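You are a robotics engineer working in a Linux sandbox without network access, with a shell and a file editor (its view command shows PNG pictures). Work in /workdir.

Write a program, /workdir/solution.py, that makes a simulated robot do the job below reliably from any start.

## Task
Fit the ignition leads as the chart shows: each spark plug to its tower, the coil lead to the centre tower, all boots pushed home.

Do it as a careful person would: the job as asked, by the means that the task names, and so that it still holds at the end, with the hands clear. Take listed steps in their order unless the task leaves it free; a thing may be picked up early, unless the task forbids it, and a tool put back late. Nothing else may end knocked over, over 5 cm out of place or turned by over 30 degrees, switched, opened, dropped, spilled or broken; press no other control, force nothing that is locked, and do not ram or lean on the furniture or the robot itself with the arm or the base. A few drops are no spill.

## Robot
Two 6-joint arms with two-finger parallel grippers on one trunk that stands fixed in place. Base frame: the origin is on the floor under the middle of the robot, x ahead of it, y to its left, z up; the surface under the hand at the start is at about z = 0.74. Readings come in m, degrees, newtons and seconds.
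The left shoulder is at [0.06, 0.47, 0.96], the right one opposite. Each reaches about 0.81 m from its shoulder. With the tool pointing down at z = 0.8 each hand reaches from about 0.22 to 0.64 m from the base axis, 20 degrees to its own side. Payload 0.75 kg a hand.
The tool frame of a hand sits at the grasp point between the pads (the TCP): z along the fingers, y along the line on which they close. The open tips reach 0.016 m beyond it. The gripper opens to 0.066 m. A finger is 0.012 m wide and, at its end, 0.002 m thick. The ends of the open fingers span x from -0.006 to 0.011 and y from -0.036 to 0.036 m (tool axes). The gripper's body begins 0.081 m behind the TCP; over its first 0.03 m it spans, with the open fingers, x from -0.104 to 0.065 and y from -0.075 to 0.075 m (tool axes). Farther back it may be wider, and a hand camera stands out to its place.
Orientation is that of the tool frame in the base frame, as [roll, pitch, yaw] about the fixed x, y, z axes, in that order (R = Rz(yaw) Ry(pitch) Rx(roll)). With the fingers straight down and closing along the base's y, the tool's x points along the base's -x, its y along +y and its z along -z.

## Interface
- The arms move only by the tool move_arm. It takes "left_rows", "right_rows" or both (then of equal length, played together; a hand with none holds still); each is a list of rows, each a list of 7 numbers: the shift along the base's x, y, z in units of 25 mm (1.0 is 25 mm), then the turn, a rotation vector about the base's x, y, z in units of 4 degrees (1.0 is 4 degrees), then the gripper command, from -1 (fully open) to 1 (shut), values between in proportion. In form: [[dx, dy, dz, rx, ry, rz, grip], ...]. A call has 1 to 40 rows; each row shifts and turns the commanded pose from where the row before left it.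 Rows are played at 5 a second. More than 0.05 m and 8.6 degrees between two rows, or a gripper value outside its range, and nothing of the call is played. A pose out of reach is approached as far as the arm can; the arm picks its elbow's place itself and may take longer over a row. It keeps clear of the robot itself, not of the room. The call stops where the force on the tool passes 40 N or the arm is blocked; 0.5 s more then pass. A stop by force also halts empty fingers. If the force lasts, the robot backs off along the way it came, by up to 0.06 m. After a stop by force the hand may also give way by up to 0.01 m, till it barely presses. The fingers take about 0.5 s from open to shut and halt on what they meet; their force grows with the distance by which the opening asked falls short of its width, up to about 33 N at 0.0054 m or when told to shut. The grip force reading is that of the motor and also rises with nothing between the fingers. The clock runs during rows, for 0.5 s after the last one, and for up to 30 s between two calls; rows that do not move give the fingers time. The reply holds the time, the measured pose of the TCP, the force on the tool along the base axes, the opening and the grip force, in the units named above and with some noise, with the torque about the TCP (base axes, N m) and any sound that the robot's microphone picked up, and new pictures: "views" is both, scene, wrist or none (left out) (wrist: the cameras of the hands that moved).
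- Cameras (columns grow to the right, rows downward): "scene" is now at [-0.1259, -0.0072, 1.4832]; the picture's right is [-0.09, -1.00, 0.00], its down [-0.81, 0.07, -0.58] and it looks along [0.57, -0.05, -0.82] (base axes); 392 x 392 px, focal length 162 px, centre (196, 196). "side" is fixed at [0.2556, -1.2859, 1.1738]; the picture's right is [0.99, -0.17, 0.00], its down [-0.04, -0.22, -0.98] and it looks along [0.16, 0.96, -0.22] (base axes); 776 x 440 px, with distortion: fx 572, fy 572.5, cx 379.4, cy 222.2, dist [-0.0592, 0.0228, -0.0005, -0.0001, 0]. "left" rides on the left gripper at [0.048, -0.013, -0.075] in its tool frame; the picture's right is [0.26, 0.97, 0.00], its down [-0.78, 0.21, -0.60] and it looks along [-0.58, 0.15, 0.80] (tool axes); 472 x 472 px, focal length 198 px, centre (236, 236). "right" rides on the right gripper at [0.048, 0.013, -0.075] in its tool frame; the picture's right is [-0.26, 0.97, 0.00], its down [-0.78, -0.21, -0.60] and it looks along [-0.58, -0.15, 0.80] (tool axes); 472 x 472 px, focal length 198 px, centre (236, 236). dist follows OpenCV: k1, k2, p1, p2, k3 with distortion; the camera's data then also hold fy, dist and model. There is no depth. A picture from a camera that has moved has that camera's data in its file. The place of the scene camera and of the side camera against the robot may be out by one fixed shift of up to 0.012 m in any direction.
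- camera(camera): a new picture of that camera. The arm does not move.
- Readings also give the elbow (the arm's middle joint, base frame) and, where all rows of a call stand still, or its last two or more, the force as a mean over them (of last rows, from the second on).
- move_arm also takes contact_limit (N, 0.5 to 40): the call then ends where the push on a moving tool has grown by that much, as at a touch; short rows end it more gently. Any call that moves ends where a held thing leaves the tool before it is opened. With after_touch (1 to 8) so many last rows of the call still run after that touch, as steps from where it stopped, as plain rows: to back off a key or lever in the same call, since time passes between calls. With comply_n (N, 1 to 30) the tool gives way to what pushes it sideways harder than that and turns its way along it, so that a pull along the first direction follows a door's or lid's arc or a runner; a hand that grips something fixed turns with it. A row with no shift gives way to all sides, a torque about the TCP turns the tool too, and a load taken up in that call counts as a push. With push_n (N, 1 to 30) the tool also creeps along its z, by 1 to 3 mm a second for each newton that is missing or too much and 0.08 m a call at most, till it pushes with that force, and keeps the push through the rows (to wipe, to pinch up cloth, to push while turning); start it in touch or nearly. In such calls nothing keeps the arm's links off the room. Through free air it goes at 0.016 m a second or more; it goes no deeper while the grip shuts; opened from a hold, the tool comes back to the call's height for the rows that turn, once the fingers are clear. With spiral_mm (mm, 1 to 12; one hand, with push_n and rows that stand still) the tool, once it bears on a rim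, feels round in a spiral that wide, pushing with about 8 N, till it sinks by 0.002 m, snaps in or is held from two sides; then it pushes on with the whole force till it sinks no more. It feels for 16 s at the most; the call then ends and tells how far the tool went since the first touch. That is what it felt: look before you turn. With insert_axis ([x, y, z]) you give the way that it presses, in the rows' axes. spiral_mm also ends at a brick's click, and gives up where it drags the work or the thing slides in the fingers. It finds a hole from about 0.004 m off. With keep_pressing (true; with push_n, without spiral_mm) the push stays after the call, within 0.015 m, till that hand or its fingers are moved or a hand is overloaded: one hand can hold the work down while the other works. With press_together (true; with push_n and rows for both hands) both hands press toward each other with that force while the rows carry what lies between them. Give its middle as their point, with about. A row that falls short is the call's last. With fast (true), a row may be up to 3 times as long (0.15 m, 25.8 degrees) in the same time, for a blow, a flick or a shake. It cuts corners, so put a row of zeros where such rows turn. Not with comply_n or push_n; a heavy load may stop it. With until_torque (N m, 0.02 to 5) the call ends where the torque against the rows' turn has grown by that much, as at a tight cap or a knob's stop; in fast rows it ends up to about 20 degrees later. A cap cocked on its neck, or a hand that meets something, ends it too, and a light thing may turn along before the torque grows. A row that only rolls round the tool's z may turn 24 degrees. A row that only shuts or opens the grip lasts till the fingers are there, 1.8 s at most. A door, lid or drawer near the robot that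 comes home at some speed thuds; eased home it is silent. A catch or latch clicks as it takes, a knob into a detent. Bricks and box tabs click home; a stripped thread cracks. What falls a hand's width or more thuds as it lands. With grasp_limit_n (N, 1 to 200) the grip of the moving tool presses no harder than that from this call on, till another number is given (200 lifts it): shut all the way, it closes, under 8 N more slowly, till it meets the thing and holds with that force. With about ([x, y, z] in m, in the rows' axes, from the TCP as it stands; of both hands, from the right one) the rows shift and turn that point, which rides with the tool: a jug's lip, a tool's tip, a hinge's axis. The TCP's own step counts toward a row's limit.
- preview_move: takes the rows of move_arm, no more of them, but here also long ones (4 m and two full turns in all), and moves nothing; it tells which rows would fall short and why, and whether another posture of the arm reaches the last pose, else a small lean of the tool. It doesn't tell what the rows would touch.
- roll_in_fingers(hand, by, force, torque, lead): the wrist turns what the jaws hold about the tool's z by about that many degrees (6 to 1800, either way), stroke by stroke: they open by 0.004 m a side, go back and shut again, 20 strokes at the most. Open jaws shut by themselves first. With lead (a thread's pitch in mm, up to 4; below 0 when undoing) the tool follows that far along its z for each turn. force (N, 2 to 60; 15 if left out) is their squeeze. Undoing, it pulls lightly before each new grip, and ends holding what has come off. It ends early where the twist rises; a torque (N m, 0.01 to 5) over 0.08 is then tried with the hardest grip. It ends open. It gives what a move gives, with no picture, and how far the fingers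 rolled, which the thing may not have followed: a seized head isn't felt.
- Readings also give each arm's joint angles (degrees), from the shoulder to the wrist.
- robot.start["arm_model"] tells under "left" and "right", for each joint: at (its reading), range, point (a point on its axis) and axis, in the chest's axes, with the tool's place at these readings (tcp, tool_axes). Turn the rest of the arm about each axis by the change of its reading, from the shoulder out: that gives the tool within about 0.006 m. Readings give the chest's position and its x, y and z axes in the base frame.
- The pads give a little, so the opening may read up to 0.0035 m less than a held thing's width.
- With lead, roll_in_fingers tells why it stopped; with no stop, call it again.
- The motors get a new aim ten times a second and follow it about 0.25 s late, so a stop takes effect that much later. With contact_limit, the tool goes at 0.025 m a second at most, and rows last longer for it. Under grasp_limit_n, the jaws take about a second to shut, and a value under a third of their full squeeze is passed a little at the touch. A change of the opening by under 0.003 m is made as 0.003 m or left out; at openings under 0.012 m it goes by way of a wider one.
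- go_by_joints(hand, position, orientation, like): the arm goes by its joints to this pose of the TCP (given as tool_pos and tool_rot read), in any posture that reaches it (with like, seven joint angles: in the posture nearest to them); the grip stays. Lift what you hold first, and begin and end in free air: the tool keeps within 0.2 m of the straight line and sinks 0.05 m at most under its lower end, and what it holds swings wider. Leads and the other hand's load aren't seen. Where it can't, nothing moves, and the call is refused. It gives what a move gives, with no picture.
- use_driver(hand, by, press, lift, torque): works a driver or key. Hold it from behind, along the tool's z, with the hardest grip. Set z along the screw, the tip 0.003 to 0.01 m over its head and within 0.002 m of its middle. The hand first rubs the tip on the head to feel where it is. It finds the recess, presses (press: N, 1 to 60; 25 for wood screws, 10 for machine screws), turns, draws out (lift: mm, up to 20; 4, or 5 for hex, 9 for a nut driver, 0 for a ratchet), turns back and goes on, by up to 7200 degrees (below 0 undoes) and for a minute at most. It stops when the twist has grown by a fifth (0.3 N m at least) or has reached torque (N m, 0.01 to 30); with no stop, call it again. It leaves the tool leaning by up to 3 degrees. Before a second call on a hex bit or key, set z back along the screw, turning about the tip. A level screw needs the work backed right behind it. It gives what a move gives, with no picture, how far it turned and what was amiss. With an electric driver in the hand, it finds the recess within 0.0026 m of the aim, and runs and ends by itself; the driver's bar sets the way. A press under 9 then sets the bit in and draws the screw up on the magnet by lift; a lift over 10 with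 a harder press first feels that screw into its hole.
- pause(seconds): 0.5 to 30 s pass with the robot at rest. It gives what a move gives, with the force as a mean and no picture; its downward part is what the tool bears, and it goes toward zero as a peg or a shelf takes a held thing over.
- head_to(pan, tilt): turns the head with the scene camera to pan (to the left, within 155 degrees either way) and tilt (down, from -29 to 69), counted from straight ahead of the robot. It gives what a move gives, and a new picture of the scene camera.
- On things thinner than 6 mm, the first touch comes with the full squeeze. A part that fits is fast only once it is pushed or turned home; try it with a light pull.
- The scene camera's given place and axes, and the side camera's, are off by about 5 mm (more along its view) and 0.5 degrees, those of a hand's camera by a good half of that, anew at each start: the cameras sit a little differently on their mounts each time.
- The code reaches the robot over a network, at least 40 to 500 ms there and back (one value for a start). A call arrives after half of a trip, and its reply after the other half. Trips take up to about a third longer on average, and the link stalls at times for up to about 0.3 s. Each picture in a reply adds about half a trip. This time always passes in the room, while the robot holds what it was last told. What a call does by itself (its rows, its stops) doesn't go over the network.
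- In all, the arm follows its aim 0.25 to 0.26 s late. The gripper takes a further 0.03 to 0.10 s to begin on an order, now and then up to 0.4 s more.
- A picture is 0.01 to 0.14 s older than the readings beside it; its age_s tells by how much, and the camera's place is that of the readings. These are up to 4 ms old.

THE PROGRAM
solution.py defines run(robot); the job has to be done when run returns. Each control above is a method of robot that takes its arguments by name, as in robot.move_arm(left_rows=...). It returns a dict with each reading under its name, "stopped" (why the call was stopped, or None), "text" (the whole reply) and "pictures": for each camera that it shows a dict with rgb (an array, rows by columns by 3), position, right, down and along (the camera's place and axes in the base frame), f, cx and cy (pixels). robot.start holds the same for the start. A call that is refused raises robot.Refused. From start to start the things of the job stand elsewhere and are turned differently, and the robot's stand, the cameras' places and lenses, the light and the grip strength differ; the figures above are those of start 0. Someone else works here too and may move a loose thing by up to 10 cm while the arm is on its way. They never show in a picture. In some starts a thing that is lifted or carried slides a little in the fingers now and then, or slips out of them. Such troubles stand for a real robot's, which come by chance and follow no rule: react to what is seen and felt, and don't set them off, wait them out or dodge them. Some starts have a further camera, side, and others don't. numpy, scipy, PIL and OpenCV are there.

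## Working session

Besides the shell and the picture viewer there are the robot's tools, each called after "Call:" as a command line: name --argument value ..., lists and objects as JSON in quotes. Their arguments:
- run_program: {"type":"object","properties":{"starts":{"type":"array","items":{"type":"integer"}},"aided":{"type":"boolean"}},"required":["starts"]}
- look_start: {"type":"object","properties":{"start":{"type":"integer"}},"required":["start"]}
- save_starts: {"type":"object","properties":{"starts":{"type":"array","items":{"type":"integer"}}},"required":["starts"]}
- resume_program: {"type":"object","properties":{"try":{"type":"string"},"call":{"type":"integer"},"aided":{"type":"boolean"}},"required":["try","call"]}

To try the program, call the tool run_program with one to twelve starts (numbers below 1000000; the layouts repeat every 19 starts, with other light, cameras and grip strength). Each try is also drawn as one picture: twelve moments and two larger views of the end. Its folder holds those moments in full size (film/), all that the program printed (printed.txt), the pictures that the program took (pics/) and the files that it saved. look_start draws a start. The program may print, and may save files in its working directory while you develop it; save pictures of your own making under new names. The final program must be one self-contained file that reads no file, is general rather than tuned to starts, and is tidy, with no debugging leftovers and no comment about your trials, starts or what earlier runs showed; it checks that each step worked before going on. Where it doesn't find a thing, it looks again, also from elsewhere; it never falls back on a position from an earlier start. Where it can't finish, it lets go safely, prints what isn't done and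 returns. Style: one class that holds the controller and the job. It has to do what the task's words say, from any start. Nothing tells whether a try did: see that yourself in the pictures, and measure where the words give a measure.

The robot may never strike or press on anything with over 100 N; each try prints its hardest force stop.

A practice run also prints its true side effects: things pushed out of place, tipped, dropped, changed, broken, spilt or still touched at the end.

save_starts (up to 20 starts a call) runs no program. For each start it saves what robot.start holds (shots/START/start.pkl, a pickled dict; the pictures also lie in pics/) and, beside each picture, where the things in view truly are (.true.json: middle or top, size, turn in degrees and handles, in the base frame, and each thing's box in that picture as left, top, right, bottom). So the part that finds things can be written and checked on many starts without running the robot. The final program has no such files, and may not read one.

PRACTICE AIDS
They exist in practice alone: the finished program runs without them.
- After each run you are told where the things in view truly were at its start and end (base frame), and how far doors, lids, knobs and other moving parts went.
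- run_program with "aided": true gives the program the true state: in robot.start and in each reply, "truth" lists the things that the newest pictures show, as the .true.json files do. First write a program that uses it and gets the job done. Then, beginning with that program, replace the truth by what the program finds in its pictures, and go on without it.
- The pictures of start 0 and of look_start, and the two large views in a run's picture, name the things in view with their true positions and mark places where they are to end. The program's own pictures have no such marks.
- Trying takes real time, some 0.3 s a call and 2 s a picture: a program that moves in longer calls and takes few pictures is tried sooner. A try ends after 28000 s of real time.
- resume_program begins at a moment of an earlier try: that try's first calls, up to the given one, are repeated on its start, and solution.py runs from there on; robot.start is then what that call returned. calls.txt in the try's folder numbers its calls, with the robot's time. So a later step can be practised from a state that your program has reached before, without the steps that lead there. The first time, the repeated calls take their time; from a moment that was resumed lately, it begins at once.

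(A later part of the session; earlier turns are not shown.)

```bash
cd /workdir && cat src/d_parts.py src/e_cables.py src/f_chart.py
```

```text
def part_at(kind, tip, axis, fixed=False, width=1.0):
    """A round part: its tip or mouth, the axis that points out of it, and the width to which it is squeezed."""
    return Record(kind=kind, tip=np.asarray(tip, float), axis=unit(axis), fixed=fixed, width=width, guessed=False)


def likeness(kind, colour):
    """How much colours look like a kind of thing, from zero to one."""
    red, green, blue = np.moveaxis(colour, -1, 0)
    strength, hue = (red - blue) / (red + blue + 0.1), (green - blue) / np.maximum(red - blue, 0.05)
    if kind == "red":
        return ramp(strength, 0.15, 0.3) * ramp(hue, 0.22, 0.12)
    if kind == "cable":
        return ramp(strength, 0.14, 0.27) * ramp(hue, 0.2, 0.3)
    if kind == "black":
        return ramp(np.abs(strength), 0.2, 0.12) * ramp(green, 0.65, 0.5)
    return ramp(np.abs(strength), 0.25, 0.15) * ramp(green, 0.6, 0.9)


def surface(part, count=32):
    """Rings of points round a part, from its tip."""
    depths, radii = SHAPES[part.kind].T[..., None]
    around = np.arange(count) * 2 * np.pi / count
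    across = np.minimum(radii, part.width / 2) * np.cos(around)
    rings = np.stack(np.broadcast_arrays(-depths, across, radii * np.sin(around)), -1)
    return rings.reshape(-1, 3) @ frame_along(part.axis).T


def outline(view, part):
    """Points on a part's outline in a view, from its tip, and the outward directions in the picture."""
    points = surface(part)
    pixels = project(view, part.tip + points)
    if np.abs(pixels).max() > 2000:
        return np.zeros((0, 3)), np.zeros((0, 2))
    hull = cv2.convexHull(pixels.astype(np.float32), returnPoints=False)[:, 0]
    hull = np.r_[hull, hull[0]]
    steps = np.diff(pixels[hull], axis=0)
    run = np.r_[0, np.cumsum(norm(steps, axis=1))]
    stations = np.arange(0.5, run[-1], max(2.0, run[-1] / 100))
    edge = np.stack([np.interp(stations, run, column) for column in points[hull].T], -1)
    outward = unit(steps[np.searchsorted(run, stations) - 1] @ [[0, -1], [1, 0]])
    if part.kind == "plug":
        depth = -edge @ part.axis
        sides = (depth > 0.007) & (depth < 0.027)
        edge, outward = edge[sides], outward[sides]
        toward = unit(view.place - part.tip)
        if toward @ part.axis > 0:
            shoulder = -0.006 * part.axis + 0.0032 * unit(toward - (toward @ part.axis) * part.axis)
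            forward_way = unit(np.diff(project(view, part.tip + shoulder + np.outer([0, 0.001], part.axis)), axis=0))
            edge, outward = np.vstack([edge, [shoulder] * 3]), np.vstack([outward, *[forward_way] * 3])
    return edge, outward


def find_edges(view, part, reach):
    """For the free points of a part's outline: the points, outward directions, nearest edges and their strengths."""
    points, outward = outline(view, part)
    pixels = project(view, part.tip + points)
    free = sample(view.free, pixels) > 0.99
    points, outward, pixels = points[free], outward[free], pixels[free]
    reach = np.clip(reach * view.f / norm(part.tip - view.place), 1.5, 14)
    offsets = np.arange(-int(2 * reach) - 4, int(2 * reach) + 5) / 2
    across = pixels[:, None] + offsets[:, None] * outward[:, None]
    colours, visible = sample(view.colour, across), sample(view.free, across)
    like = likeness(part.kind, colours)
    contrast = norm(colours[:, 5:-3] - colours[:, 3:-5], axis=-1) * visible[:, :-8] * visible[:, 8:]
    alike_beyond = 0.8 * like[:, 8:]
    if part.kind == "plug":
        contrast *= colours[:, 5:-3, 2] < colours[:, 3:-5, 2]
        alike_beyond = 0.3 * like[:, 8:]
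    if part.kind == "black":  # a bench in shadow is dark too, but less so
        alike_beyond *= ramp(colours[:, 8:, 1] / (colours[:, :-8, 1] + 0.02), 1.45, 1.1)
    fitting = like[:, :-8] * (1 - alike_beyond)
    offsets = offsets[4:-4]
    best = (np.minimum(contrast, 0.3 + 0.2 * contrast) * fitting * (1 - 0.5 * (offsets / reach) ** 2)).argmax(1)
    rows = np.arange(len(points))
    near = np.exp(-0.5 * ((offsets - offsets[best, None]) / 0.8) ** 2) * contrast ** 2 + 1e-9
    found = (near * offsets).sum(1) / near.sum(1)
    return points, outward, pixels + found[:, None] * outward, ramp((contrast * fitting)[rows, best], 0.02, 0.1)


def fit_parts(views, parts, reaches, spread=(0.01, 20), belief=None):
    """Shifts and turns parts as one body onto their outlines in the views, searching by the given reaches.

    The spread (in m and degrees) and the belief, a function of the parts that should be zero, hold them where
    the pictures don't. Gives the parts, each with the share of its outline that was found and its number of points.
    """
    first, pivot = parts, np.mean([part.tip - 0.02 * part.axis for part in parts], 0)
    scale, total = np.repeat([spread[0], np.radians(spread[1])], 3), np.zeros(6)

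    def moved(change):
        R = spin(change[3:])
        return [part_at(part.kind, pivot + change[:3] + R @ (part.tip - pivot), R @ part.axis, width=part.width)
                for part in first]

    for reach in reaches:
        edges = [(view, k, *find_edges(view, part, reach)) for view in views for k, part in enumerate(parts)]
        back = spin(total[3:])

        def gaps(change):
            now, R = moved(change), spin(change[3:]) @ back.T
            return [((project(view, now[k].tip + points @ R.T) - found) * outward).sum(1)
                    for view, k, points, outward, found, _ in edges]

        weights = np.concatenate([edge[5] for edge in edges])
        leeway = np.concatenate([np.full(len(edge[5]), 0.4 + 0.15 * reach * edge[0].f / norm(pivot - edge[0].place))
                                 for edge in edges])

        def misses(change):
            gap = np.concatenate(gaps(change)) / leeway
            return np.r_[np.sign(gap) * np.sqrt(weights * np.log1p(gap ** 2)), change / scale,
                         belief(*moved(change)) if belief else []]

        total = least_squares(misses, total, x_scale=scale, max_nfev=6).x
        parts = moved(total)
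    for k, part in enumerate(parts):
        hits = np.concatenate([edge[5] * (np.abs(gap) < 1.2) for edge, gap in zip(edges, gaps(total)) if edge[1] == k])
        part.seen, part.found = len(hits), hits.sum() / max(len(hits), 1)
    return parts


def radius(part):
    return SHAPES[part.kind][0, 1]


def length(part):
    return SHAPES[part.kind][-1, 0]


def rear(boot):
    """Where the cable leaves a boot."""
    return boot.tip - length(boot) * boot.axis


def middle(boot):
    return boot.tip - SHAPES[boot.kind][1, 0] / 2 * boot.axis


def core(boot):
    return boot.tip - np.outer(np.linspace(0.003, SHAPES[boot.kind][1, 0], 6), boot.axis)


def boot_solid(boot):
    return rod(boot.tip, rear(boot) + 0.005 * boot.axis, radius(boot))


def evidence(views, rig, kind):
    """Weighed images of how much each pixel looks like a kind of thing, where nothing known looks like it too."""
    for view in views:
        if kind not in view.evidence:
            like = likeness(kind, view.colour)
            if kind == "cable":
                like = 0.4 * like + 0.6 * cv2.GaussianBlur(like, (0, 0), 1.5)
            else:
                like = cv2.morphologyEx(like, cv2.MORPH_CLOSE, disc(9))
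            alike = rig.dark + [rig.stand] if kind == "black" else rig.cap
            view.evidence[kind] = weighed(like, view.free * clear_of(view, alike))
    return [view.evidence[kind] for view in views]


def even_directions(count):
    heights = (np.arange(count) + 0.5) / count * 2 - 1
    around = np.arange(count) * np.pi * (3 - np.sqrt(5))
    return np.column_stack([np.sqrt(1 - heights ** 2) * np.cos(around), np.sqrt(1 - heights ** 2) * np.sin(around),
                            heights])


def find_boots(views, rig, kind, low, high):
    """The boots of a kind within a box, the surest first."""
    step, grid = 0.005, box_points(low, high, 0.005)
    body, cable = (agreement(views, evidence(views, rig, name), grid, doubt=0.3) for name in (kind, "cable"))
    seeds = (ndimage.uniform_filter(body, 2) > 0.6) & (ndimage.maximum_filter(cable, 21) > 0.5)
    seeds = grid[seeds][np.argsort(-body[seeds])[:20000]]
    seeds = seeds[clearance([rig.bench, rig.stand] + rig.dark + rig.cap, seeds) > 0.005]
    axes, straight, whole = even_directions(200).astype(np.float32), *SHAPES[kind][1:, 0]

    def along(volume, *depths):
        shifts = np.subtract(straight / 2, depths)[:, None, None, None] * axes
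        cells = np.clip(np.round((seeds[:, None] + shifts - low) / step).astype(np.int32), 0, np.array(body.shape) - 1)
        return volume[cells[..., 0], cells[..., 1], cells[..., 2]].mean(0)

    cable = ndimage.maximum_filter(cable, 2)
    score = (along(body, 0.004, straight / 2, straight, whole - 0.005) - 0.15 * np.abs(axes[:, 2])
             + 0.7 * along(cable, whole + 0.006, whole + 0.016) - 0.5 * along(body, -0.008, whole + 0.01))
    guesses, boots = [], []
    while len(seeds) and score.max() > 0.8 and len(guesses) < 24:
        seed, axis = np.unravel_index(score.argmax(), score.shape)
        guess = part_at(kind, seeds[seed] + straight / 2 * axes[axis], axes[axis])
        guesses.append(refit(views, rig, guess, (0.008, 0.005, 0.003, 0.002)))
        score[np.ix_(norm(seeds - seeds[seed], axis=1) < 0.012, axes @ axes[axis] > 0.7)] = 0
        if guesses[-1].sureness > 0.7:
            score[clearance([boot_solid(guesses[-1])], seeds) < 0.003] = 0
    for boot in sorted(guesses, key=lambda boot: -boot.sureness):
        if boot.sureness > 0.5 and clearance(map(boot_solid, boots), core(boot)).min() > 0.003:
            boots.append(boot)
    return boots


def refit(views, rig, guess, reaches):
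    """A boot fitted from a guess, with how surely its outline, its colour and the cable behind it bear it out.

    One that stands steeply on the bench is doubted.
    """
    boot = fit_parts(views, [guess], reaches)[0]
    body = agreement(views, evidence(views, rig, boot.kind), core(boot), doubt=0.2).mean()
    cable = agreement(views, evidence(views, rig, "cable"), rear(boot) - np.outer([0.005, 0.01], boot.axis), doubt=0.2)
    standing = ramp(abs(boot.axis[2]), 0.35, 0.6) * (-0.01 < boot.tip[2] - rig.head[2] < 0.03)
    boot.sureness = float(min(boot.found, body, cable.mean() + 0.3, 1 - 0.4 * standing))
    return boot


def is_there(views, boot):
    """Tells whether the pictures still show a boot's colour at its place, where no cable hides it."""
    images = [weighed(likeness(boot.kind, view.colour), view.free * (1 - cv2.dilate(cable, disc(3))))
              for view in views for cable in [likeness("cable", view.colour)]]
    return agreement(views, images, boot.tip - 0.015 * boot.axis, doubt=0.1, guess=1) > 0.4


def refit_held(views, tool, held, slides=(0,), swings=(0,)):
    """A boot between the pads, in the tool's frame, fitted to pictures; it may have slid along or swung in them."""
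    place, R = tool
    views = [Record(**{**vars(view), "place": (view.place - place) @ R, "axes": R.T @ view.axes,
                       "free": clear_of_fingers(view)}) for view in views]
    grip = held.tip + ((PAD - held.tip) @ held.axis) * held.axis

    def belief(boot):
        return [boot.tip[1] / 0.0003, boot.axis[1] / 0.01, np.cross(grip - boot.tip, boot.axis)[1] / 0.001]

    boots = []
    for slide, swing in product(slides, swings):
        axis = turn(Y, swing) @ held.axis
        guess = part_at(held.kind, grip + ((held.tip - grip) @ held.axis + slide) * axis, axis, width=held.width)
        boots.append(fit_parts(views, [guess], (0.005, 0.003, 0.002), (0.002, 4), belief)[0])
    return max(boots, key=lambda boot: boot.found - 3 * norm(boot.tip - held.tip))


def first_in_cells(points, size, most):
    """The numbers of the first points that fall in cells of a size, up to so many."""
    return np.sort(np.unique(np.round(points / size).astype(int) @ [1, 1000, 1000000], return_index=True)[1])[:most]


def trace(views, rig, end, taken, steps=25):
    """The likeliest courses of the cable from an end, step by step; fifty steps make a plug lead.

    Other cables run through the points that are taken. Each course has its last direction and its cost over the best.
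    """
    images, taken = evidence(views, rig, "cable"), cKDTree(np.vstack([np.zeros((1, 3)), *taken]))
    bends, stages = np.vstack([np.zeros(3), 0.17 * even_directions(14), 0.45 * even_directions(14)]), []
    courses, ways, scores = rear(end)[None, None], -end.axis[None], np.zeros(1)
    for _ in range(steps):
        onward = unit(ways[:, None] + bends)
        points = courses[:, -1, None] + LEAD_LENGTH / 50 * onward
        gains = (np.log(0.1 + agreement(views, images, points, doubt=0.3, guess=0.3))
                 - 2.5 * ((onward - ways[:, None]) ** 2).sum(-1) - 2 * (clearance([rig.bench], points) < 0.001)
                 - 0.4 * ramp(taken.query(points, distance_upper_bound=0.008)[0], 0.007, 0.004))
        points, totals = points.reshape(-1, 3), (scores[:, None] + gains).ravel()
        order = np.argsort(-totals)
        kept = order[np.union1d(first_in_cells(points[order], 0.003, 250), first_in_cells(points[order], 0.012, 150))]
        courses = np.concatenate([courses[kept // len(bends)], points[kept, None]], 1)
        ways, scores = onward.reshape(-1, 3)[kept], totals[kept]
        stages.append(Record(courses=courses, ways=ways, costs=scores[0] - scores))
    return stages


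def meet(first, second):
    """The best course that runs out along one trace and back along another, and its cost."""
    gaps = second.courses[:, -1] - first.courses[:, -1, None]
    along = (gaps * first.ways[:, None]).sum(-1)
    costs = (first.costs[:, None] + second.costs + 5 * (1 + first.ways @ second.ways.T)
             + ((gaps ** 2).sum(-1) - along ** 2) / 0.005 ** 2 + (along / 0.01) ** 2)
    i, j = np.unravel_index(costs.argmin(), costs.shape)
    return np.vstack([first.courses[i], second.courses[j, -2::-1]]), costs[i, j]


def steps_from(end):
    return round(50 * COIL_LEAD_LENGTH / LEAD_LENGTH) if end.kind == "coil" else 50


def lead_from(views, rig, end, taken):
    """The lead of which only one end is seen; the other is guessed from where its cable runs."""
    course = trace(views, rig, end, taken, steps_from(end))[-1].courses[0]
    kind, axis = "black" if end.kind == "red" else "red", unit(course[-1] - course[-2])
    far = part_at(kind, course[-1] + SHAPES[kind][-1, 0] * axis, axis)
    far.guessed = True
    if kind == "red":
        return Record(ends={"black": end, "red": far}, course=course, doubt=MOST_DOUBT)
    return Record(ends={"black": far, "red": end}, course=course[::-1], doubt=MOST_DOUBT)


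def join_ends(views, rig, blacks, reds, known):
    """The leads, each with its two ends and its cable's course from black to red.

    The ends that are known to be of one lead are given by their kinds.
    """
    leads = []
    for _ in range(2):
        from_black, from_red = (
            [trace(views, rig, end, [lead.course for lead in leads if lead.ends[kind] is not end]) for end in ends]
            for kind, ends in (("black", blacks), ("red", reds)))
        costs, courses = np.full((len(blacks), len(reds) + len(blacks)), MOST_DOUBT), {}
        for k, j in product(range(len(blacks)), range(len(reds))):
            steps = steps_from(blacks[k])
            courses[k, j], costs[k, j] = meet(from_black[k][steps // 2 - 1], from_red[j][(steps - 1) // 2])
            if any(ends.get("black") is blacks[k] and ends.get("red") is reds[j] for ends in known):
                costs[k, j] = -1000
        partners = linear_sum_assignment(costs)[1]
        leads = [Record(ends={"black": blacks[k], "red": reds[j]}, course=courses[k, j], doubt=costs[k, j])
                 for k, j in enumerate(partners) if j < len(reds)]
    lone = [blacks[k] for k, j in enumerate(partners) if j >= len(reds)]
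    lone += [red for j, red in enumerate(reds) if j not in partners]
    return leads + [lead_from(views, rig, end, [lead.course for lead in leads]) for end in lone]


def spine(lead):
    """Points along a lead's cable and boots."""
    return np.vstack([lead.course] + [core(end) for end in lead.ends.values()])


def lies_over(upper, lower):
    gaps = spine(upper)[:, None] - spine(lower)
    rises = gaps[norm(gaps[..., :2], axis=-1) < 0.008, 2]
    return len(rises) > 0 and rises.mean() > 0.002


def top_down(leads):
    """The leads in the order in which they can be lifted off; of those that are free, the farthest comes first."""
    order, left = [], list(range(len(leads)))
    over = np.array([[lies_over(upper, lower) for lower in leads] for upper in leads])
    while left:
        order.append(min(left, key=lambda k: over[left, k].sum() - leads[k].course[:, 0].mean()))
        left.remove(order[-1])
    return [leads[k] for k in order]


def facing_chart(view):
    """The view as seen upright and square to the chart, which leans back behind the rig, with its paper white."""
    right, up = np.meshgrid(np.arange(-500, 500), np.arange(300, -300, -1))
    pixels = project(view, view.place + np.dstack([np.full(up.shape, 400), -right, up]) @ turn(Y, CHART_LEAN).T)
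    colour = sample(view.colour * view.free[..., None], pixels)
    return colour / (cv2.dilate(cv2.blur(colour, (9, 9)), np.ones((121, 121))) + 0.01)


def holed_patches(colour, tint, count):
    """For each tinted patch with so many large holes: its brightness, and the holes as masks from left to right."""
    for level in (0.1, 0.17, 0.25, 0.35):
        mask = (tint > level).astype(np.uint8)
        for contour in cv2.findContours(mask, cv2.RETR_EXTERNAL, cv2.CHAIN_APPROX_SIMPLE)[0]:
            x, y, width, height = cv2.boundingRect(contour)
            if min(width, height) > 20:
                hull = cv2.fillConvexPoly(np.zeros((height, width), np.uint8), cv2.convexHull(contour) - [x, y], 1)
                gaps = cv2.erode(hull, disc(5), borderValue=0) & ~mask[y:y + height, x:x + width]
                _, labels, stats, middles = cv2.connectedComponentsWithStats(gaps)
                holes = [labels == k for k in np.argsort(middles[:, 0]) if k and stats[k, 4] > 0.02 * hull.sum()]
                if len(holes) == count:
                    yield colour[y:y + height, x:x + width, 1], holes


def glyph(ink, field):
    """The largest figure that stands out within a field, as a vector that can be compared with others."""
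    if not field.any() or not np.ptp(ink[field]):
        return np.zeros(256)
    labels = ndimage.label(field & (ink > (ink[field].min() + ink[field].max()) / 2))[0]
    figure = labels == np.bincount(labels[labels > 0]).argmax()
    rows, columns = np.nonzero(figure)
    size, centre = np.ptp(rows) + 3, (columns.mean(), (rows.min() + rows.max()) / 2)
    cut = cv2.getRectSubPix(figure.astype(np.float32), (size, size), centre)
    cut = cv2.GaussianBlur(cv2.resize(cut, (16, 16), interpolation=cv2.INTER_AREA), (0, 0), 0.6).ravel()
    return unit(cut - cut.mean())


def read_chart(views):
    """For the plugs from left to right, the way (left, up) from the cap's middle to the tower of the same number.

    The numbers in the chart's blue head are matched with those in its red cap. Gives None where there is doubt.
    """
    on_plugs, on_towers, ways = [], [], np.array([(1, -1), (-1, -1), (1, 1), (-1, 1)])
    for colour in map(facing_chart, views):
        warmth = redness(colour[..., ::2])
        for bright, holes in holed_patches(colour, -warmth, 4):
            on_plugs.append([glyph(bright, hole) for hole in holes])
        for bright, holes in holed_patches(colour, warmth, 5):
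            middles = np.array([ndimage.center_of_mass(hole)[::-1] for hole in holes])
            on_towers.append([glyph(-bright, ndimage.binary_erosion(holes[k], iterations=3))
                              for k in (-middles @ ways.T).argmax(0)])
    best, least = None, 0.88
    for plugs, towers in product(on_plugs, on_towers):
        alike = np.inner(plugs, towers)
        if len(set(alike.argmax(1))) == 4 and alike.max(1).min() > least:
            best, least = ways[alike.argmax(1)], alike.max(1).min()
    return best
```

```bash
cd /workdir && cat src/g_plan.py src/m_motion.py
```

```text
# ---------------------------------------------------------------------------------------------- planning

def heading_of(direction):
    return np.degrees(np.arctan2(direction[1], direction[0]))


def wrapped(degrees):
    return (degrees + 180) % 360 - 180


def backed(pose, distance):
    return pose[0] - distance * pose[1][:, 2], pose[1]


def raised(pose, height):
    """The pose, brought up to a height unless it is above it."""
    return np.r_[pose[0][:2], max(pose[0][2], height)], pose[1]


def in_tool(part, pose):
    """A part in the frame of a tool whose pads have shut on it, and so have set it straight between them."""
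    tip, axis = (part.tip - pose[0]) @ pose[1], part.axis @ pose[1]
    return part_at(part.kind, tip * [1, 0, 1], axis * [1, 0, 1])


def in_room(held, pose):
    return part_at(held.kind, pose[0] + pose[1] @ held.tip, pose[1] @ held.axis)


def tool_for(held, tip, axis, roll=0.0):
    """The pose of the tool that gives a held part a place and an axis, rolled about this axis from upright."""
    across = Y * -np.sign(held.axis[0])
    R = turn(axis, roll) @ frame_along(axis) @ np.array([held.axis, across, np.cross(held.axis, across)])
    return tip - R @ held.tip, R


def obstacle(points, thickness, weight):
    """Rows of x, y, z, the radius of what is there, and how much it matters to touch it."""
    return np.column_stack([points, np.full(len(points), thickness), np.full(len(points), weight)])


def gripper_gap(points, opening):
    """How far points in the tool's frame are from the gripper."""
    x, y, z = points[:, 0], np.abs(points[:, 1]) - opening / 2, points[:, 2]
    least_x, most_x, least_y, most_y = (np.interp(-z, -FINGER[:, 0], side) for side in FINGER.T[1:])
    beyond = np.maximum([least_x - x, least_y - y, FINGER[-1, 0] - z], [x - most_x, y - most_y, z - FINGER[0, 0]])
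    fingers = norm(np.maximum(beyond, 0), axis=0) + np.minimum(beyond.max(0), 0)
    return np.minimum(fingers, clearance(map(box, GRIPPER), points))


def crowding(pose, opening, obstacles):
    """The cost of the gripper's worst brush with an obstacle."""
    local = (obstacles[:, :3] - pose[0]) @ pose[1]
    near = (np.abs(local - [-0.025, 0, -0.1]) < [0.11, 0.095, 0.135]).all(1)
    gaps = gripper_gap(local[near], opening) - obstacles[near, 3]
    return (obstacles[near, 4] * np.clip(1 - gaps / 0.006, 0, 3) ** 2).max(initial=0)


def posture(arm, pose):
    """The joint angles with the elbow up that give a pose, or None where the arm cannot take it at ease."""
    toward = heading_of(pose[0] - arm.points[0])
    twist = wrapped(toward - heading_of(np.cross(pose[1][:, 1], Z)))
    q = inverse(arm, pose, np.radians([-arm.side * toward, 40, 60, 0, 80, -arm.side * twist]))
    return q if q is not None and norm(forward(arm, q)[3][4] - arm.points[1]) < WRIST_REACH else None


def within_reach(arm, pose):
    """The pose, drawn toward the shoulder as far as the arm needs."""
    for share in np.arange(0, 0.4, 0.03):
        drawn = pose[0] + share * (arm.points[1] - pose[0]) * [1, 1, 0], pose[1]
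        if posture(arm, drawn) is not None:
            return drawn
    return pose


def by_cost(arm, options, obstacles):
    """Of options with a cost, poses and an opening, those that the arm can take, the cheapest first.

    An option costs more where the gripper is crowded, and for each time that the arm has failed with one like it.
    """
    options, obstacles = list(options), np.vstack(obstacles)
    queue = sorted((option.cost, 0, k) for k, option in enumerate(options))
    while queue and queue[0][0] < MOST_COST:
        cost, known, k = heappop(queue)
        option, poses = options[k], options[k].poses
        if known < len(poses):
            failures = sum(norm(poses[0][0] - place) < 0.012 and norm(poses[0][1] - R) < 0.2 for place, R in arm.failed)
            cost = max(cost, option.cost + failures + crowding(poses[known], option.opening, obstacles))
            heappush(queue, (cost, known + 1, k))
        elif all(posture(arm, pose) is not None for pose in poses[::2] + poses[-1:]):
            option.cost = cost
            yield option


def way_out(rig, pose, front):
    """Poses from a grasp back along the fingers, then toward the robot as far as front, and up."""
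    place, R = backed(pose, HOVER)
    clear = raised((np.r_[min(place[0], front), place[1:]], R), rig.head[2] + 0.07)
    return [pose, backed(pose, HOVER / 2), (place, R), between((place, R), clear, 0.5)] + [
        raised(clear, height) for height in np.linspace(clear[0][2], rig.head[2] + 0.2, 4)]


def grasp_pose(rig, part, grasp):
    """The tool's pose for a grasp of a part, as deep as the bench allows, and how far the tips reach past its axis."""
    R, point = frame_along(part.axis) @ grasp.lean, part.tip - GRASP_DEPTH[part.kind] * part.axis
    tips = np.array([(x - 0.003, side * (grasp.opening / 2 + 0.002), 0) for x in FINGER[0, 1:3] for side in (1, -1)])
    room = clearance([rig.bench], point + tips @ R.T).min() + (0.001 if part.kind == "cable" else -0.001)
    bite = min(0.008, room / max(-R[2, 2], 0.3))
    return (point - R @ [0.003, 0, FINGER[0, 0] - bite], R), bite


def grasps_of(rig, arm, part, slant_costs, skews, outward, front, rolls=(0, -8, 8, -16, 16)):
    """The ways to take a part: with the fingers at a slant to its axis, skewed across it and rolled about it.

    The wrist must be able to turn it outward by the short way.
    """
    toward, off = heading_of(part.tip - arm.points[0]), wrapped(heading_of(part.axis) - heading_of(outward))
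    for slant, skew, roll in product(slant_costs, skews, rolls):
        askew, twist = np.radians(abs((skew + 90) % 180 - 90)), toward - wrapped(heading_of(outward) + skew)
        grasp = Record(part=part, lean=leaning(skew, 90 - slant, roll),
                       opening=(2 * radius(part) + 0.012 * np.sin(askew)) / np.cos(askew) + 0.013)
        pose, bite = grasp_pose(rig, part, grasp)
        cost = slant_costs[slant] + 2.5 * askew + 0.7 * (abs(skew) > 90) + abs(roll) / 30 + 1.5 * ramp(bite, 0.007, 0.002)
        if bite > 0.002 and abs(twist - off) < 168 and abs(twist) < (175 if abs(skew) < 15 else 160):
            yield Record(**vars(grasp), cost=cost, poses=way_out(rig, pose, front))


def held_at(kind, slant):
    """A boot in the tool's frame, as it is held with the fingers at a slant to its axis."""
    axis = turn(Y, -slant) @ Z
    return part_at(kind, [0.003, 0, FINGER[0, 0] - 0.007] + GRASP_DEPTH[kind] * axis, axis)


def pushing_pose(held, socket, depth, roll):
    """The tool's pose when the held boot's mouth is a depth past the tip of a plug or tower."""
    return tool_for(held, socket.tip - depth * socket.axis, -socket.axis, roll)


def through(socket, boot):
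    """The socket, shifted sideways into the middle of that length of a boot which is on it."""
    inside = boot.tip - (socket.tip - boot.tip) @ socket.axis / 2 * boot.axis
    return part_at(socket.kind, inside + (socket.tip - inside) @ socket.axis * socket.axis, socket.axis)


def pushes_of(held, socket):
    """The ways to push a held boot home: with the gripper rolled to either side about it."""
    for roll in PUSH_ROLLS:
        home, wait = (pushing_pose(held, socket, depth, roll) for depth in (HOME_DEPTH[held.kind], -0.025))
        yield Record(roll=roll, cost=abs(roll) / 100, opening=2 * radius(held) + 0.002,
                     poses=[home, backed(home, HOVER / 2), backed(home, HOVER), wait, raised(wait, wait[0][2] + 0.05)])


def from_coil(lead):
    return any(end.kind == "coil" for end in lead.ends.values())


def outward(lead, kind):
    """The way that a loose boot should point: from there it is turned to its socket with no twist in the cable."""
    return unit(Y - X) if from_coil(lead) else Y * SIDE[HAND_FOR[kind]]


def is_fitted(lead):
    return all(end.fixed for end in lead.ends.values())


def is_done(job):
    return all(kind in job.boots and job.boots[kind].home for kind in job.sockets)


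def seated_on(socket, kind, depth, home):
    """A boot that is on a plug or tower by a depth."""
    boot = part_at(kind, socket.tip - depth * socket.axis, -socket.axis, fixed=True)
    boot.home = home
    return boot


def lead_obstacles(lead):
    """A lead as obstacles. The cable of one that is fitted stands clear of the bench, and gives way."""
    cable = np.vstack([lead.course, (lead.course[1:] + lead.course[:-1]) / 2])
    return np.vstack([obstacle(cable, CABLE_RADIUS, 0.15 if is_fitted(lead) else 2)]
                     + [obstacle(core(end), radius(end), 6 if end.fixed else 3) for end in lead.ends.values()])


def free_spot(rig, boot, across, above, below):
    """A place for a boot's middle before the rig, near a given y, clear of other leads and not across those above."""
    now, left = middle(boot), across - rig.head[1]
    spots = box_points((rig.edge + 0.025, left - 0.045, radius(boot)), (-0.068, left + 0.046, radius(boot) + 0.001), 0.005)
    spots = rig.head + spots.reshape(-1, 3) @ rig.frame.T
    costs = 6 * np.abs(spots[:, 0] - now[0]) + 15 * np.abs(spots[:, 1] - across)
    for lead, crossing_cost in [(lead, 2) for lead in above] + [(lead, 0.2) for lead in below]:
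        others, points = lead_obstacles(lead), spine(lead)
        offsets = np.abs(spots[:, None] - others[:, :3]) - [0, 0.025, 0]
        gaps = norm(np.maximum(offsets, 0), axis=-1) - others[:, 3] - radius(boot)
        costs += (others[:, 4] * ramp(gaps, 0.016, 0) ** 2).max(1)
        ys, xs = points[np.argsort(points[:, 1])].T[1::-1]
        costs += crossing_cost * ((spots[:, 0] > np.interp(spots[:, 1], ys, xs)) != (now[0] > np.interp(now[1], ys, xs)))
    return spots[costs.argmin()]


class Setback(Exception):
    """A step did not work as it should."""


class Stopped(Setback):
    """A move ended at a touch."""


class LeadFitter:
    """The controller of both arms, and the job."""

    def __init__(self, robot):
        self.robot = robot
        self.reading = robot.start
        self.arms = {hand: self.make_arm(hand) for hand in HANDS}
        self.table = 0.74
        self.rig, self.jobs, self.leads = None, [], []
        self.anchor = None  # where the cable leaves the seated end of the lead in hand
        self.snapped = False
        self.setbacks = 0

    # ------------------------------------------------------------------------------------------- moving

    def make_arm(self, hand):
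        model, chest = self.reading["arm_model"][hand], np.array(self.reading["chest position"])
        arm = Record(
            axes=unit(np.array(model["axis"])[JOINTS]), points=np.array(model["point"])[JOINTS] + chest,
            rest=np.radians(model["at"])[JOINTS], ranges=np.radians(np.array(model["range"])[JOINTS] + [2, -2]),
            tool=(np.array(model["tcp"]) + chest, Rotation.from_matrix(np.transpose(model["tool_axes"])).as_matrix()),
            side=SIDE[hand], errors=np.zeros(12), white=np.float32(128), grip=-1.0, way=np.zeros(6),
            held=None, way_out=[], way_back=[], failed=[])
        arm.limits, arm.q = arm.ranges, self.read_joints(hand, arm)
        arm.command = forward(arm, arm.q)[:2]
        return arm

    def read_joints(self, hand, arm):
        """The joint readings, sharpened by the finer reading of the tool's place."""
        q = np.radians(self.reading[hand + "_joint angles"])[JOINTS]
        place, _, jacobian, _ = forward(arm, q)
        linear = jacobian[:3]
        gain = linear.T @ np.linalg.inv(linear @ linear.T + 0.02 * np.eye(3))
        return q + gain @ (self.reading[hand + "_tool_pos"] - place)

    def note(self, reply):
        self.reading = reply
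        self.snapped |= "snap" in reply["text"]
        for hand, arm in self.arms.items():
            arm.q = self.read_joints(hand, arm)
        return reply

    def pose(self, hand):
        """The tool's true place and orientation."""
        arm = self.arms[hand]
        return forward(arm, arm.q + arm.errors[:6])[:2]

    def opening(self, hand):
        return self.reading[hand + "_opening"]

    def solve(self, hand, pose, near=None):
        """The joint readings at which the tool truly has a pose, or None."""
        arm = self.arms[hand]
        q = inverse(arm, pose, (arm.q if near is None else near) + arm.errors[:6])
        return None if q is None else q - arm.errors[:6]

    def joint_path(self, hand, poses, step):
        """Joint readings along straight lines through poses, row by row."""
        last, q, path = self.pose(hand), self.arms[hand].q, []
        for pose in poses:
            span = max(norm(pose[0] - last[0]) / step, norm(spin_between(last[1], pose[1])) / np.radians(6))
            count = max(1, int(np.ceil(span)))
            for k in range(1, count + 1):
                q = self.solve(hand, between(last, pose, k / count), q)
                if q is None:
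                    raise Setback(f"the {hand} hand cannot reach {np.round(pose[0], 2)}")
                path.append(q)
            last = pose
        return path

    def play(self, commands, **options):
        """Sends joint commands, a list for each hand that moves, as rows."""
        rows = {hand: [] for hand in commands}
        for k in range(max(map(len, commands.values()))):
            ends = {hand: forward(self.arms[hand], qs[min(k, len(qs) - 1)])[:2] for hand, qs in commands.items()}
            steps = {hand: row_between(self.arms[hand].command, end) for hand, end in ends.items()}
            parts = int(max(norm(step.reshape(2, 3), axis=1).max() for step in steps.values()) / 1.98) + 1
            for hand, step in steps.items():
                rows[hand] += [[*(step / parts).tolist(), self.arms[hand].grip]] * parts
                self.arms[hand].command = ends[hand]
        for first in range(0, max(map(len, rows.values())), 40):
            reply = self.robot.move_arm(**{hand + "_rows": rows[hand][first:first + 40] for hand in rows}, **options)
            self.note(reply)
            if reply["stopped"] or "out of reach" in reply["text"]:
                for arm in map(self.arms.get, rows):
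                    arm.command, arm.way = forward(arm, arm.q)[:2], np.zeros(6)
                raise Stopped(reply["stopped"] or "a hand fell short of its aim")

    def follow(self, paths, learn=True, **options):
        """Runs along joint paths, with each command leading its joint by the friction that holds it back.

        Where it learns, the next move makes up for what the hands have missed.
        """
        commands = {}
        for hand, path in paths.items():
            arm, last, commands[hand] = self.arms[hand], self.arms[hand].q, []
            for q in path:
                moved = np.abs(q - last) > np.radians(0.04)
                arm.way = np.where(moved, np.sign(q - last), arm.way)
                last = np.where(moved, q, last)
                commands[hand].append(q + arm.way * JOINT_PLAY)
        self.play(commands, **options)
        for arm in map(self.arms.get, paths if learn else ()):
            arm.command = forward(arm, arm.q + arm.way * JOINT_PLAY)[:2]

    def move(self, step=0.03, learn=True, gently=False, **routes):
        """Takes each named hand through its list of true poses; gently, only as far as a touch."""
        paths = {hand: self.joint_path(hand, poses, step) for hand, poses in routes.items()}
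        self.follow(paths, learn, **({"contact_limit": 16} if gently else {}))

    def settle(self, hand, pose, gently=False):
        """Moves a hand to a pose nearby, and makes up for what it misses."""
        for _ in range(3):
            self.move(step=0.01, gently=gently, **{hand: [pose]})
            if norm(self.pose(hand)[0] - pose[0]) < 0.0015:
                return

    def lean(self, hand, pose, force=np.zeros(3)):
        """Commands a pose, and on top of it the give of the joints under a push with a force."""
        arm = self.arms[hand]
        give = forward(arm, arm.q)[2][:3].T @ force / JOINT_STIFFNESS
        self.play({hand: [self.joint_path(hand, [pose], 0.03)[-1] + arm.way * JOINT_PLAY + give]})

    def route(self, hand, poses):
        """The way of a hand out from where it is, across over everything, and through a list of true poses."""
        arm = self.arms[hand]
        leaving = arm.way_out or [self.pose(hand)]
        start, end = (within_reach(arm, raised(pose, self.table + TRAVEL_HEIGHT)) for pose in (leaving[-1], poses[0]))
        postures = [q for pose in (start, end) for q in [posture(arm, pose)] if q is not None] or [arm.q]
        halfway = (start[0] + end[0]) / 2, forward(arm, np.mean(postures, 0))[1]
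        return [*(within_reach(arm, pose) for pose in (*leaving, start, halfway, end)), *poses]

    def can_travel(self, hand, poses):
        """Tells whether a hand can take the route to a list of true poses, clear of the robot itself."""
        arm = self.arms[hand]
        try:
            path = self.joint_path(hand, self.route(hand, poses), 0.04)
        except Setback:
            return False
        stops = [arm.command] + [forward(arm, q)[:2] for q in path[::-(len(path) // 40 + 1)][::-1]]
        rows = [[*row_between(start, end).tolist(), arm.grip] for start, end in zip(stops, stops[1:])]
        return "would fall short" not in self.robot.preview_move(**{hand + "_rows": rows})["text"]

    def travel(self, **ends):
        """Takes each named hand along the route to its list of true poses."""
        routes = {hand: self.route(hand, poses) for hand, poses in ends.items()}
        for hand in routes:
            self.arms[hand].way_out = []
        self.move(step=0.04, **routes)

    def withdraw(self, *hands):
        """Takes the named hands up and to their own sides, clear of the work."""
        self.travel(**{hand: [self.station(0.28, 0.33 * SIDE[hand], TRAVEL_HEIGHT, -15 * SIDE[hand], 0)]
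                       for hand in hands})

    def station(self, x, y, height, *lean):
        """The pose of a hand at a height over the bench, with a heading, a tilt and a roll."""
        return np.array([x, y, self.table + height]), leaning(*lean)

    def set_fingers(self, **openings):
        """Opens each named hand to a width; zero shuts it with the whole force."""
        for hand, width in openings.items():
            self.arms[hand].grip = float(np.clip(1 - 2 * width / FULL_OPENING, -1, 1))
        self.stand_still(openings, rows=2)

    def stand_still(self, hands, rows=1, **options):
        still = {hand + "_rows": [[0.0] * 6 + [self.arms[hand].grip]] * rows for hand in hands}
        self.note(self.robot.move_arm(**still, **options))

    # ------------------------------------------------------------------------------------------ looking

    def look(self, *hands):
        """Pictures from the cameras of the named hands at rest, with their true poses."""
        self.stand_still(hands, views="wrist")
        views = []
        for hand in hands:
            picture = self.reading["pictures"][hand]
            axes = Rotation.from_matrix(np.column_stack([picture["right"], picture["down"], picture["along"]]))
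            views.append(Record(hand=hand, q=self.arms[hand].q, opening=self.opening(hand), rgb=picture["rgb"],
                                f=picture["f"], centre=np.array([picture["cx"], picture["cy"]]) - 0.5, features=None,
                                postures={name: arm.q for name, arm in self.arms.items()},
                                read_place=np.array(picture["position"]), read_axes=axes.as_matrix()))
            self.place_view(views[-1])
        return views

    def place_view(self, view):
        arm = self.arms[view.hand]
        view.place, view.axes = camera_pose(arm, view, arm.errors)
        view.tool = forward(arm, view.q + arm.errors[:6])[:2]
        solids = {hand: arm_solids(own, view.postures[hand] + own.errors[:6]) for hand, own in self.arms.items()}
        view.free = clear_of_fingers(view) * clear_of(view, solids[OTHER[view.hand]] + solids[view.hand][:1])
        view.evidence = {}
        view.colour = view.rgb.astype(np.float32) / arm.white

    def calibrate(self, views):
        """Finds the errors of the joint readings and camera mounts that make the views agree, and the table's height."""
        for view in views:
            view.features = view.features or find_features(view)
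        spread = np.tile(np.r_[[0.05] * 6, [0.003] * 3, [0.005] * 3], 2)
        errors = np.concatenate([self.arms[hand].errors for hand in HANDS])
        for tolerance, scales in ((12, (12, 4, 1.5)), (0.8, (0.4,)))[int(errors.any()):]:
            pairs = [(i, j, *match_features(views[i], views[j], tolerance))
                     for i, j in combinations(range(len(views)), 2)]
            pairs = [pair for pair in pairs if len(pair[2]) >= 8]
            if len(pairs) < len(views):
                raise Setback("the pictures have too little in common to calibrate the arms")
            first, second = (np.concatenate([np.full(len(pair[2]), pair[k]) for pair in pairs]) for k in (0, 1))
            lines_a, lines_b = (np.concatenate([pair[k] for pair in pairs]) for k in (2, 3))

            def matched_rays(trial):
                poses = [camera_pose(self.arms[v.hand], v, trial.reshape(2, 12)[HANDS.index(v.hand)]) for v in views]
                places, axes = map(np.array, zip(*poses))
                return (places[first], np.einsum("nij,nj->ni", axes[first], lines_a),
                        places[second], np.einsum("nij,nj->ni", axes[second], lines_b))

            def misses(trial, scale):
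                start_a, along_a, start_b, along_b = matched_rays(trial)
                pixels = epipolar_errors(start_b - start_a, along_a, along_b) * views[0].f
                return np.r_[np.sign(pixels) * np.sqrt(np.log1p((pixels / scale) ** 2)), trial / spread]

            for scale in scales:
                errors = least_squares(misses, errors, x_scale=spread, args=(scale,), max_nfev=12, ftol=1e-5).x
            for arm, own in zip(self.arms.values(), errors.reshape(2, 12)):
                arm.errors, arm.limits = own, np.clip(arm.ranges + own[:6, None], arm.ranges[:, :1], arm.ranges[:, 1:])
            for view in views:
                self.place_view(view)
        start_a, along_a, start_b, along_b = matched_rays(errors)
        points, apart, reach = meeting_points(start_a, along_a, start_b, along_b)
        sure = (apart < 0.0006) & (reach > 0.05) & (reach < 0.45) & ((along_a * along_b).sum(1) < 0.97)
        heights = points[sure & (np.abs(points[:, 2] - self.table) < 0.03), 2]
        for width in (0.01, 0.003, 0.0015, 0.001, 0.001, 0.001):
            self.table = np.average(heights, weights=np.exp(-0.5 * ((heights - self.table) / width) ** 2) + 1e-12)
        return points[sure]

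    def balance_colours(self, views):
        """Takes the bench top as each camera's neutral grey."""
        bench = box_points((0.29, -0.45, self.table), (0.46, 0.45, self.table + 0.005), 0.01)
        for hand, arm in self.arms.items():
            shades = [sample(view.rgb, pixels)[sample(view.free, pixels) > 0.99]
                      for view in views if view.hand == hand for pixels in [project(view, bench)]]
            arm.white = np.median(np.concatenate(shades), 0).astype(np.float32)
        for view in views:
            self.place_view(view)

    def look_from(self, stations):
        """Pictures from both hands at stations, which are shifted sideways after each setback."""
        views, shift = [], (0, 0.02, -0.02)[self.setbacks % 3]
        for pair in stations:
            self.move(step=0.04, **{hand: [self.station(x, y + shift, *rest)]
                                    for hand, (x, y, *rest) in zip(HANDS, pair)})
            views += self.look(*HANDS)
        return views
```

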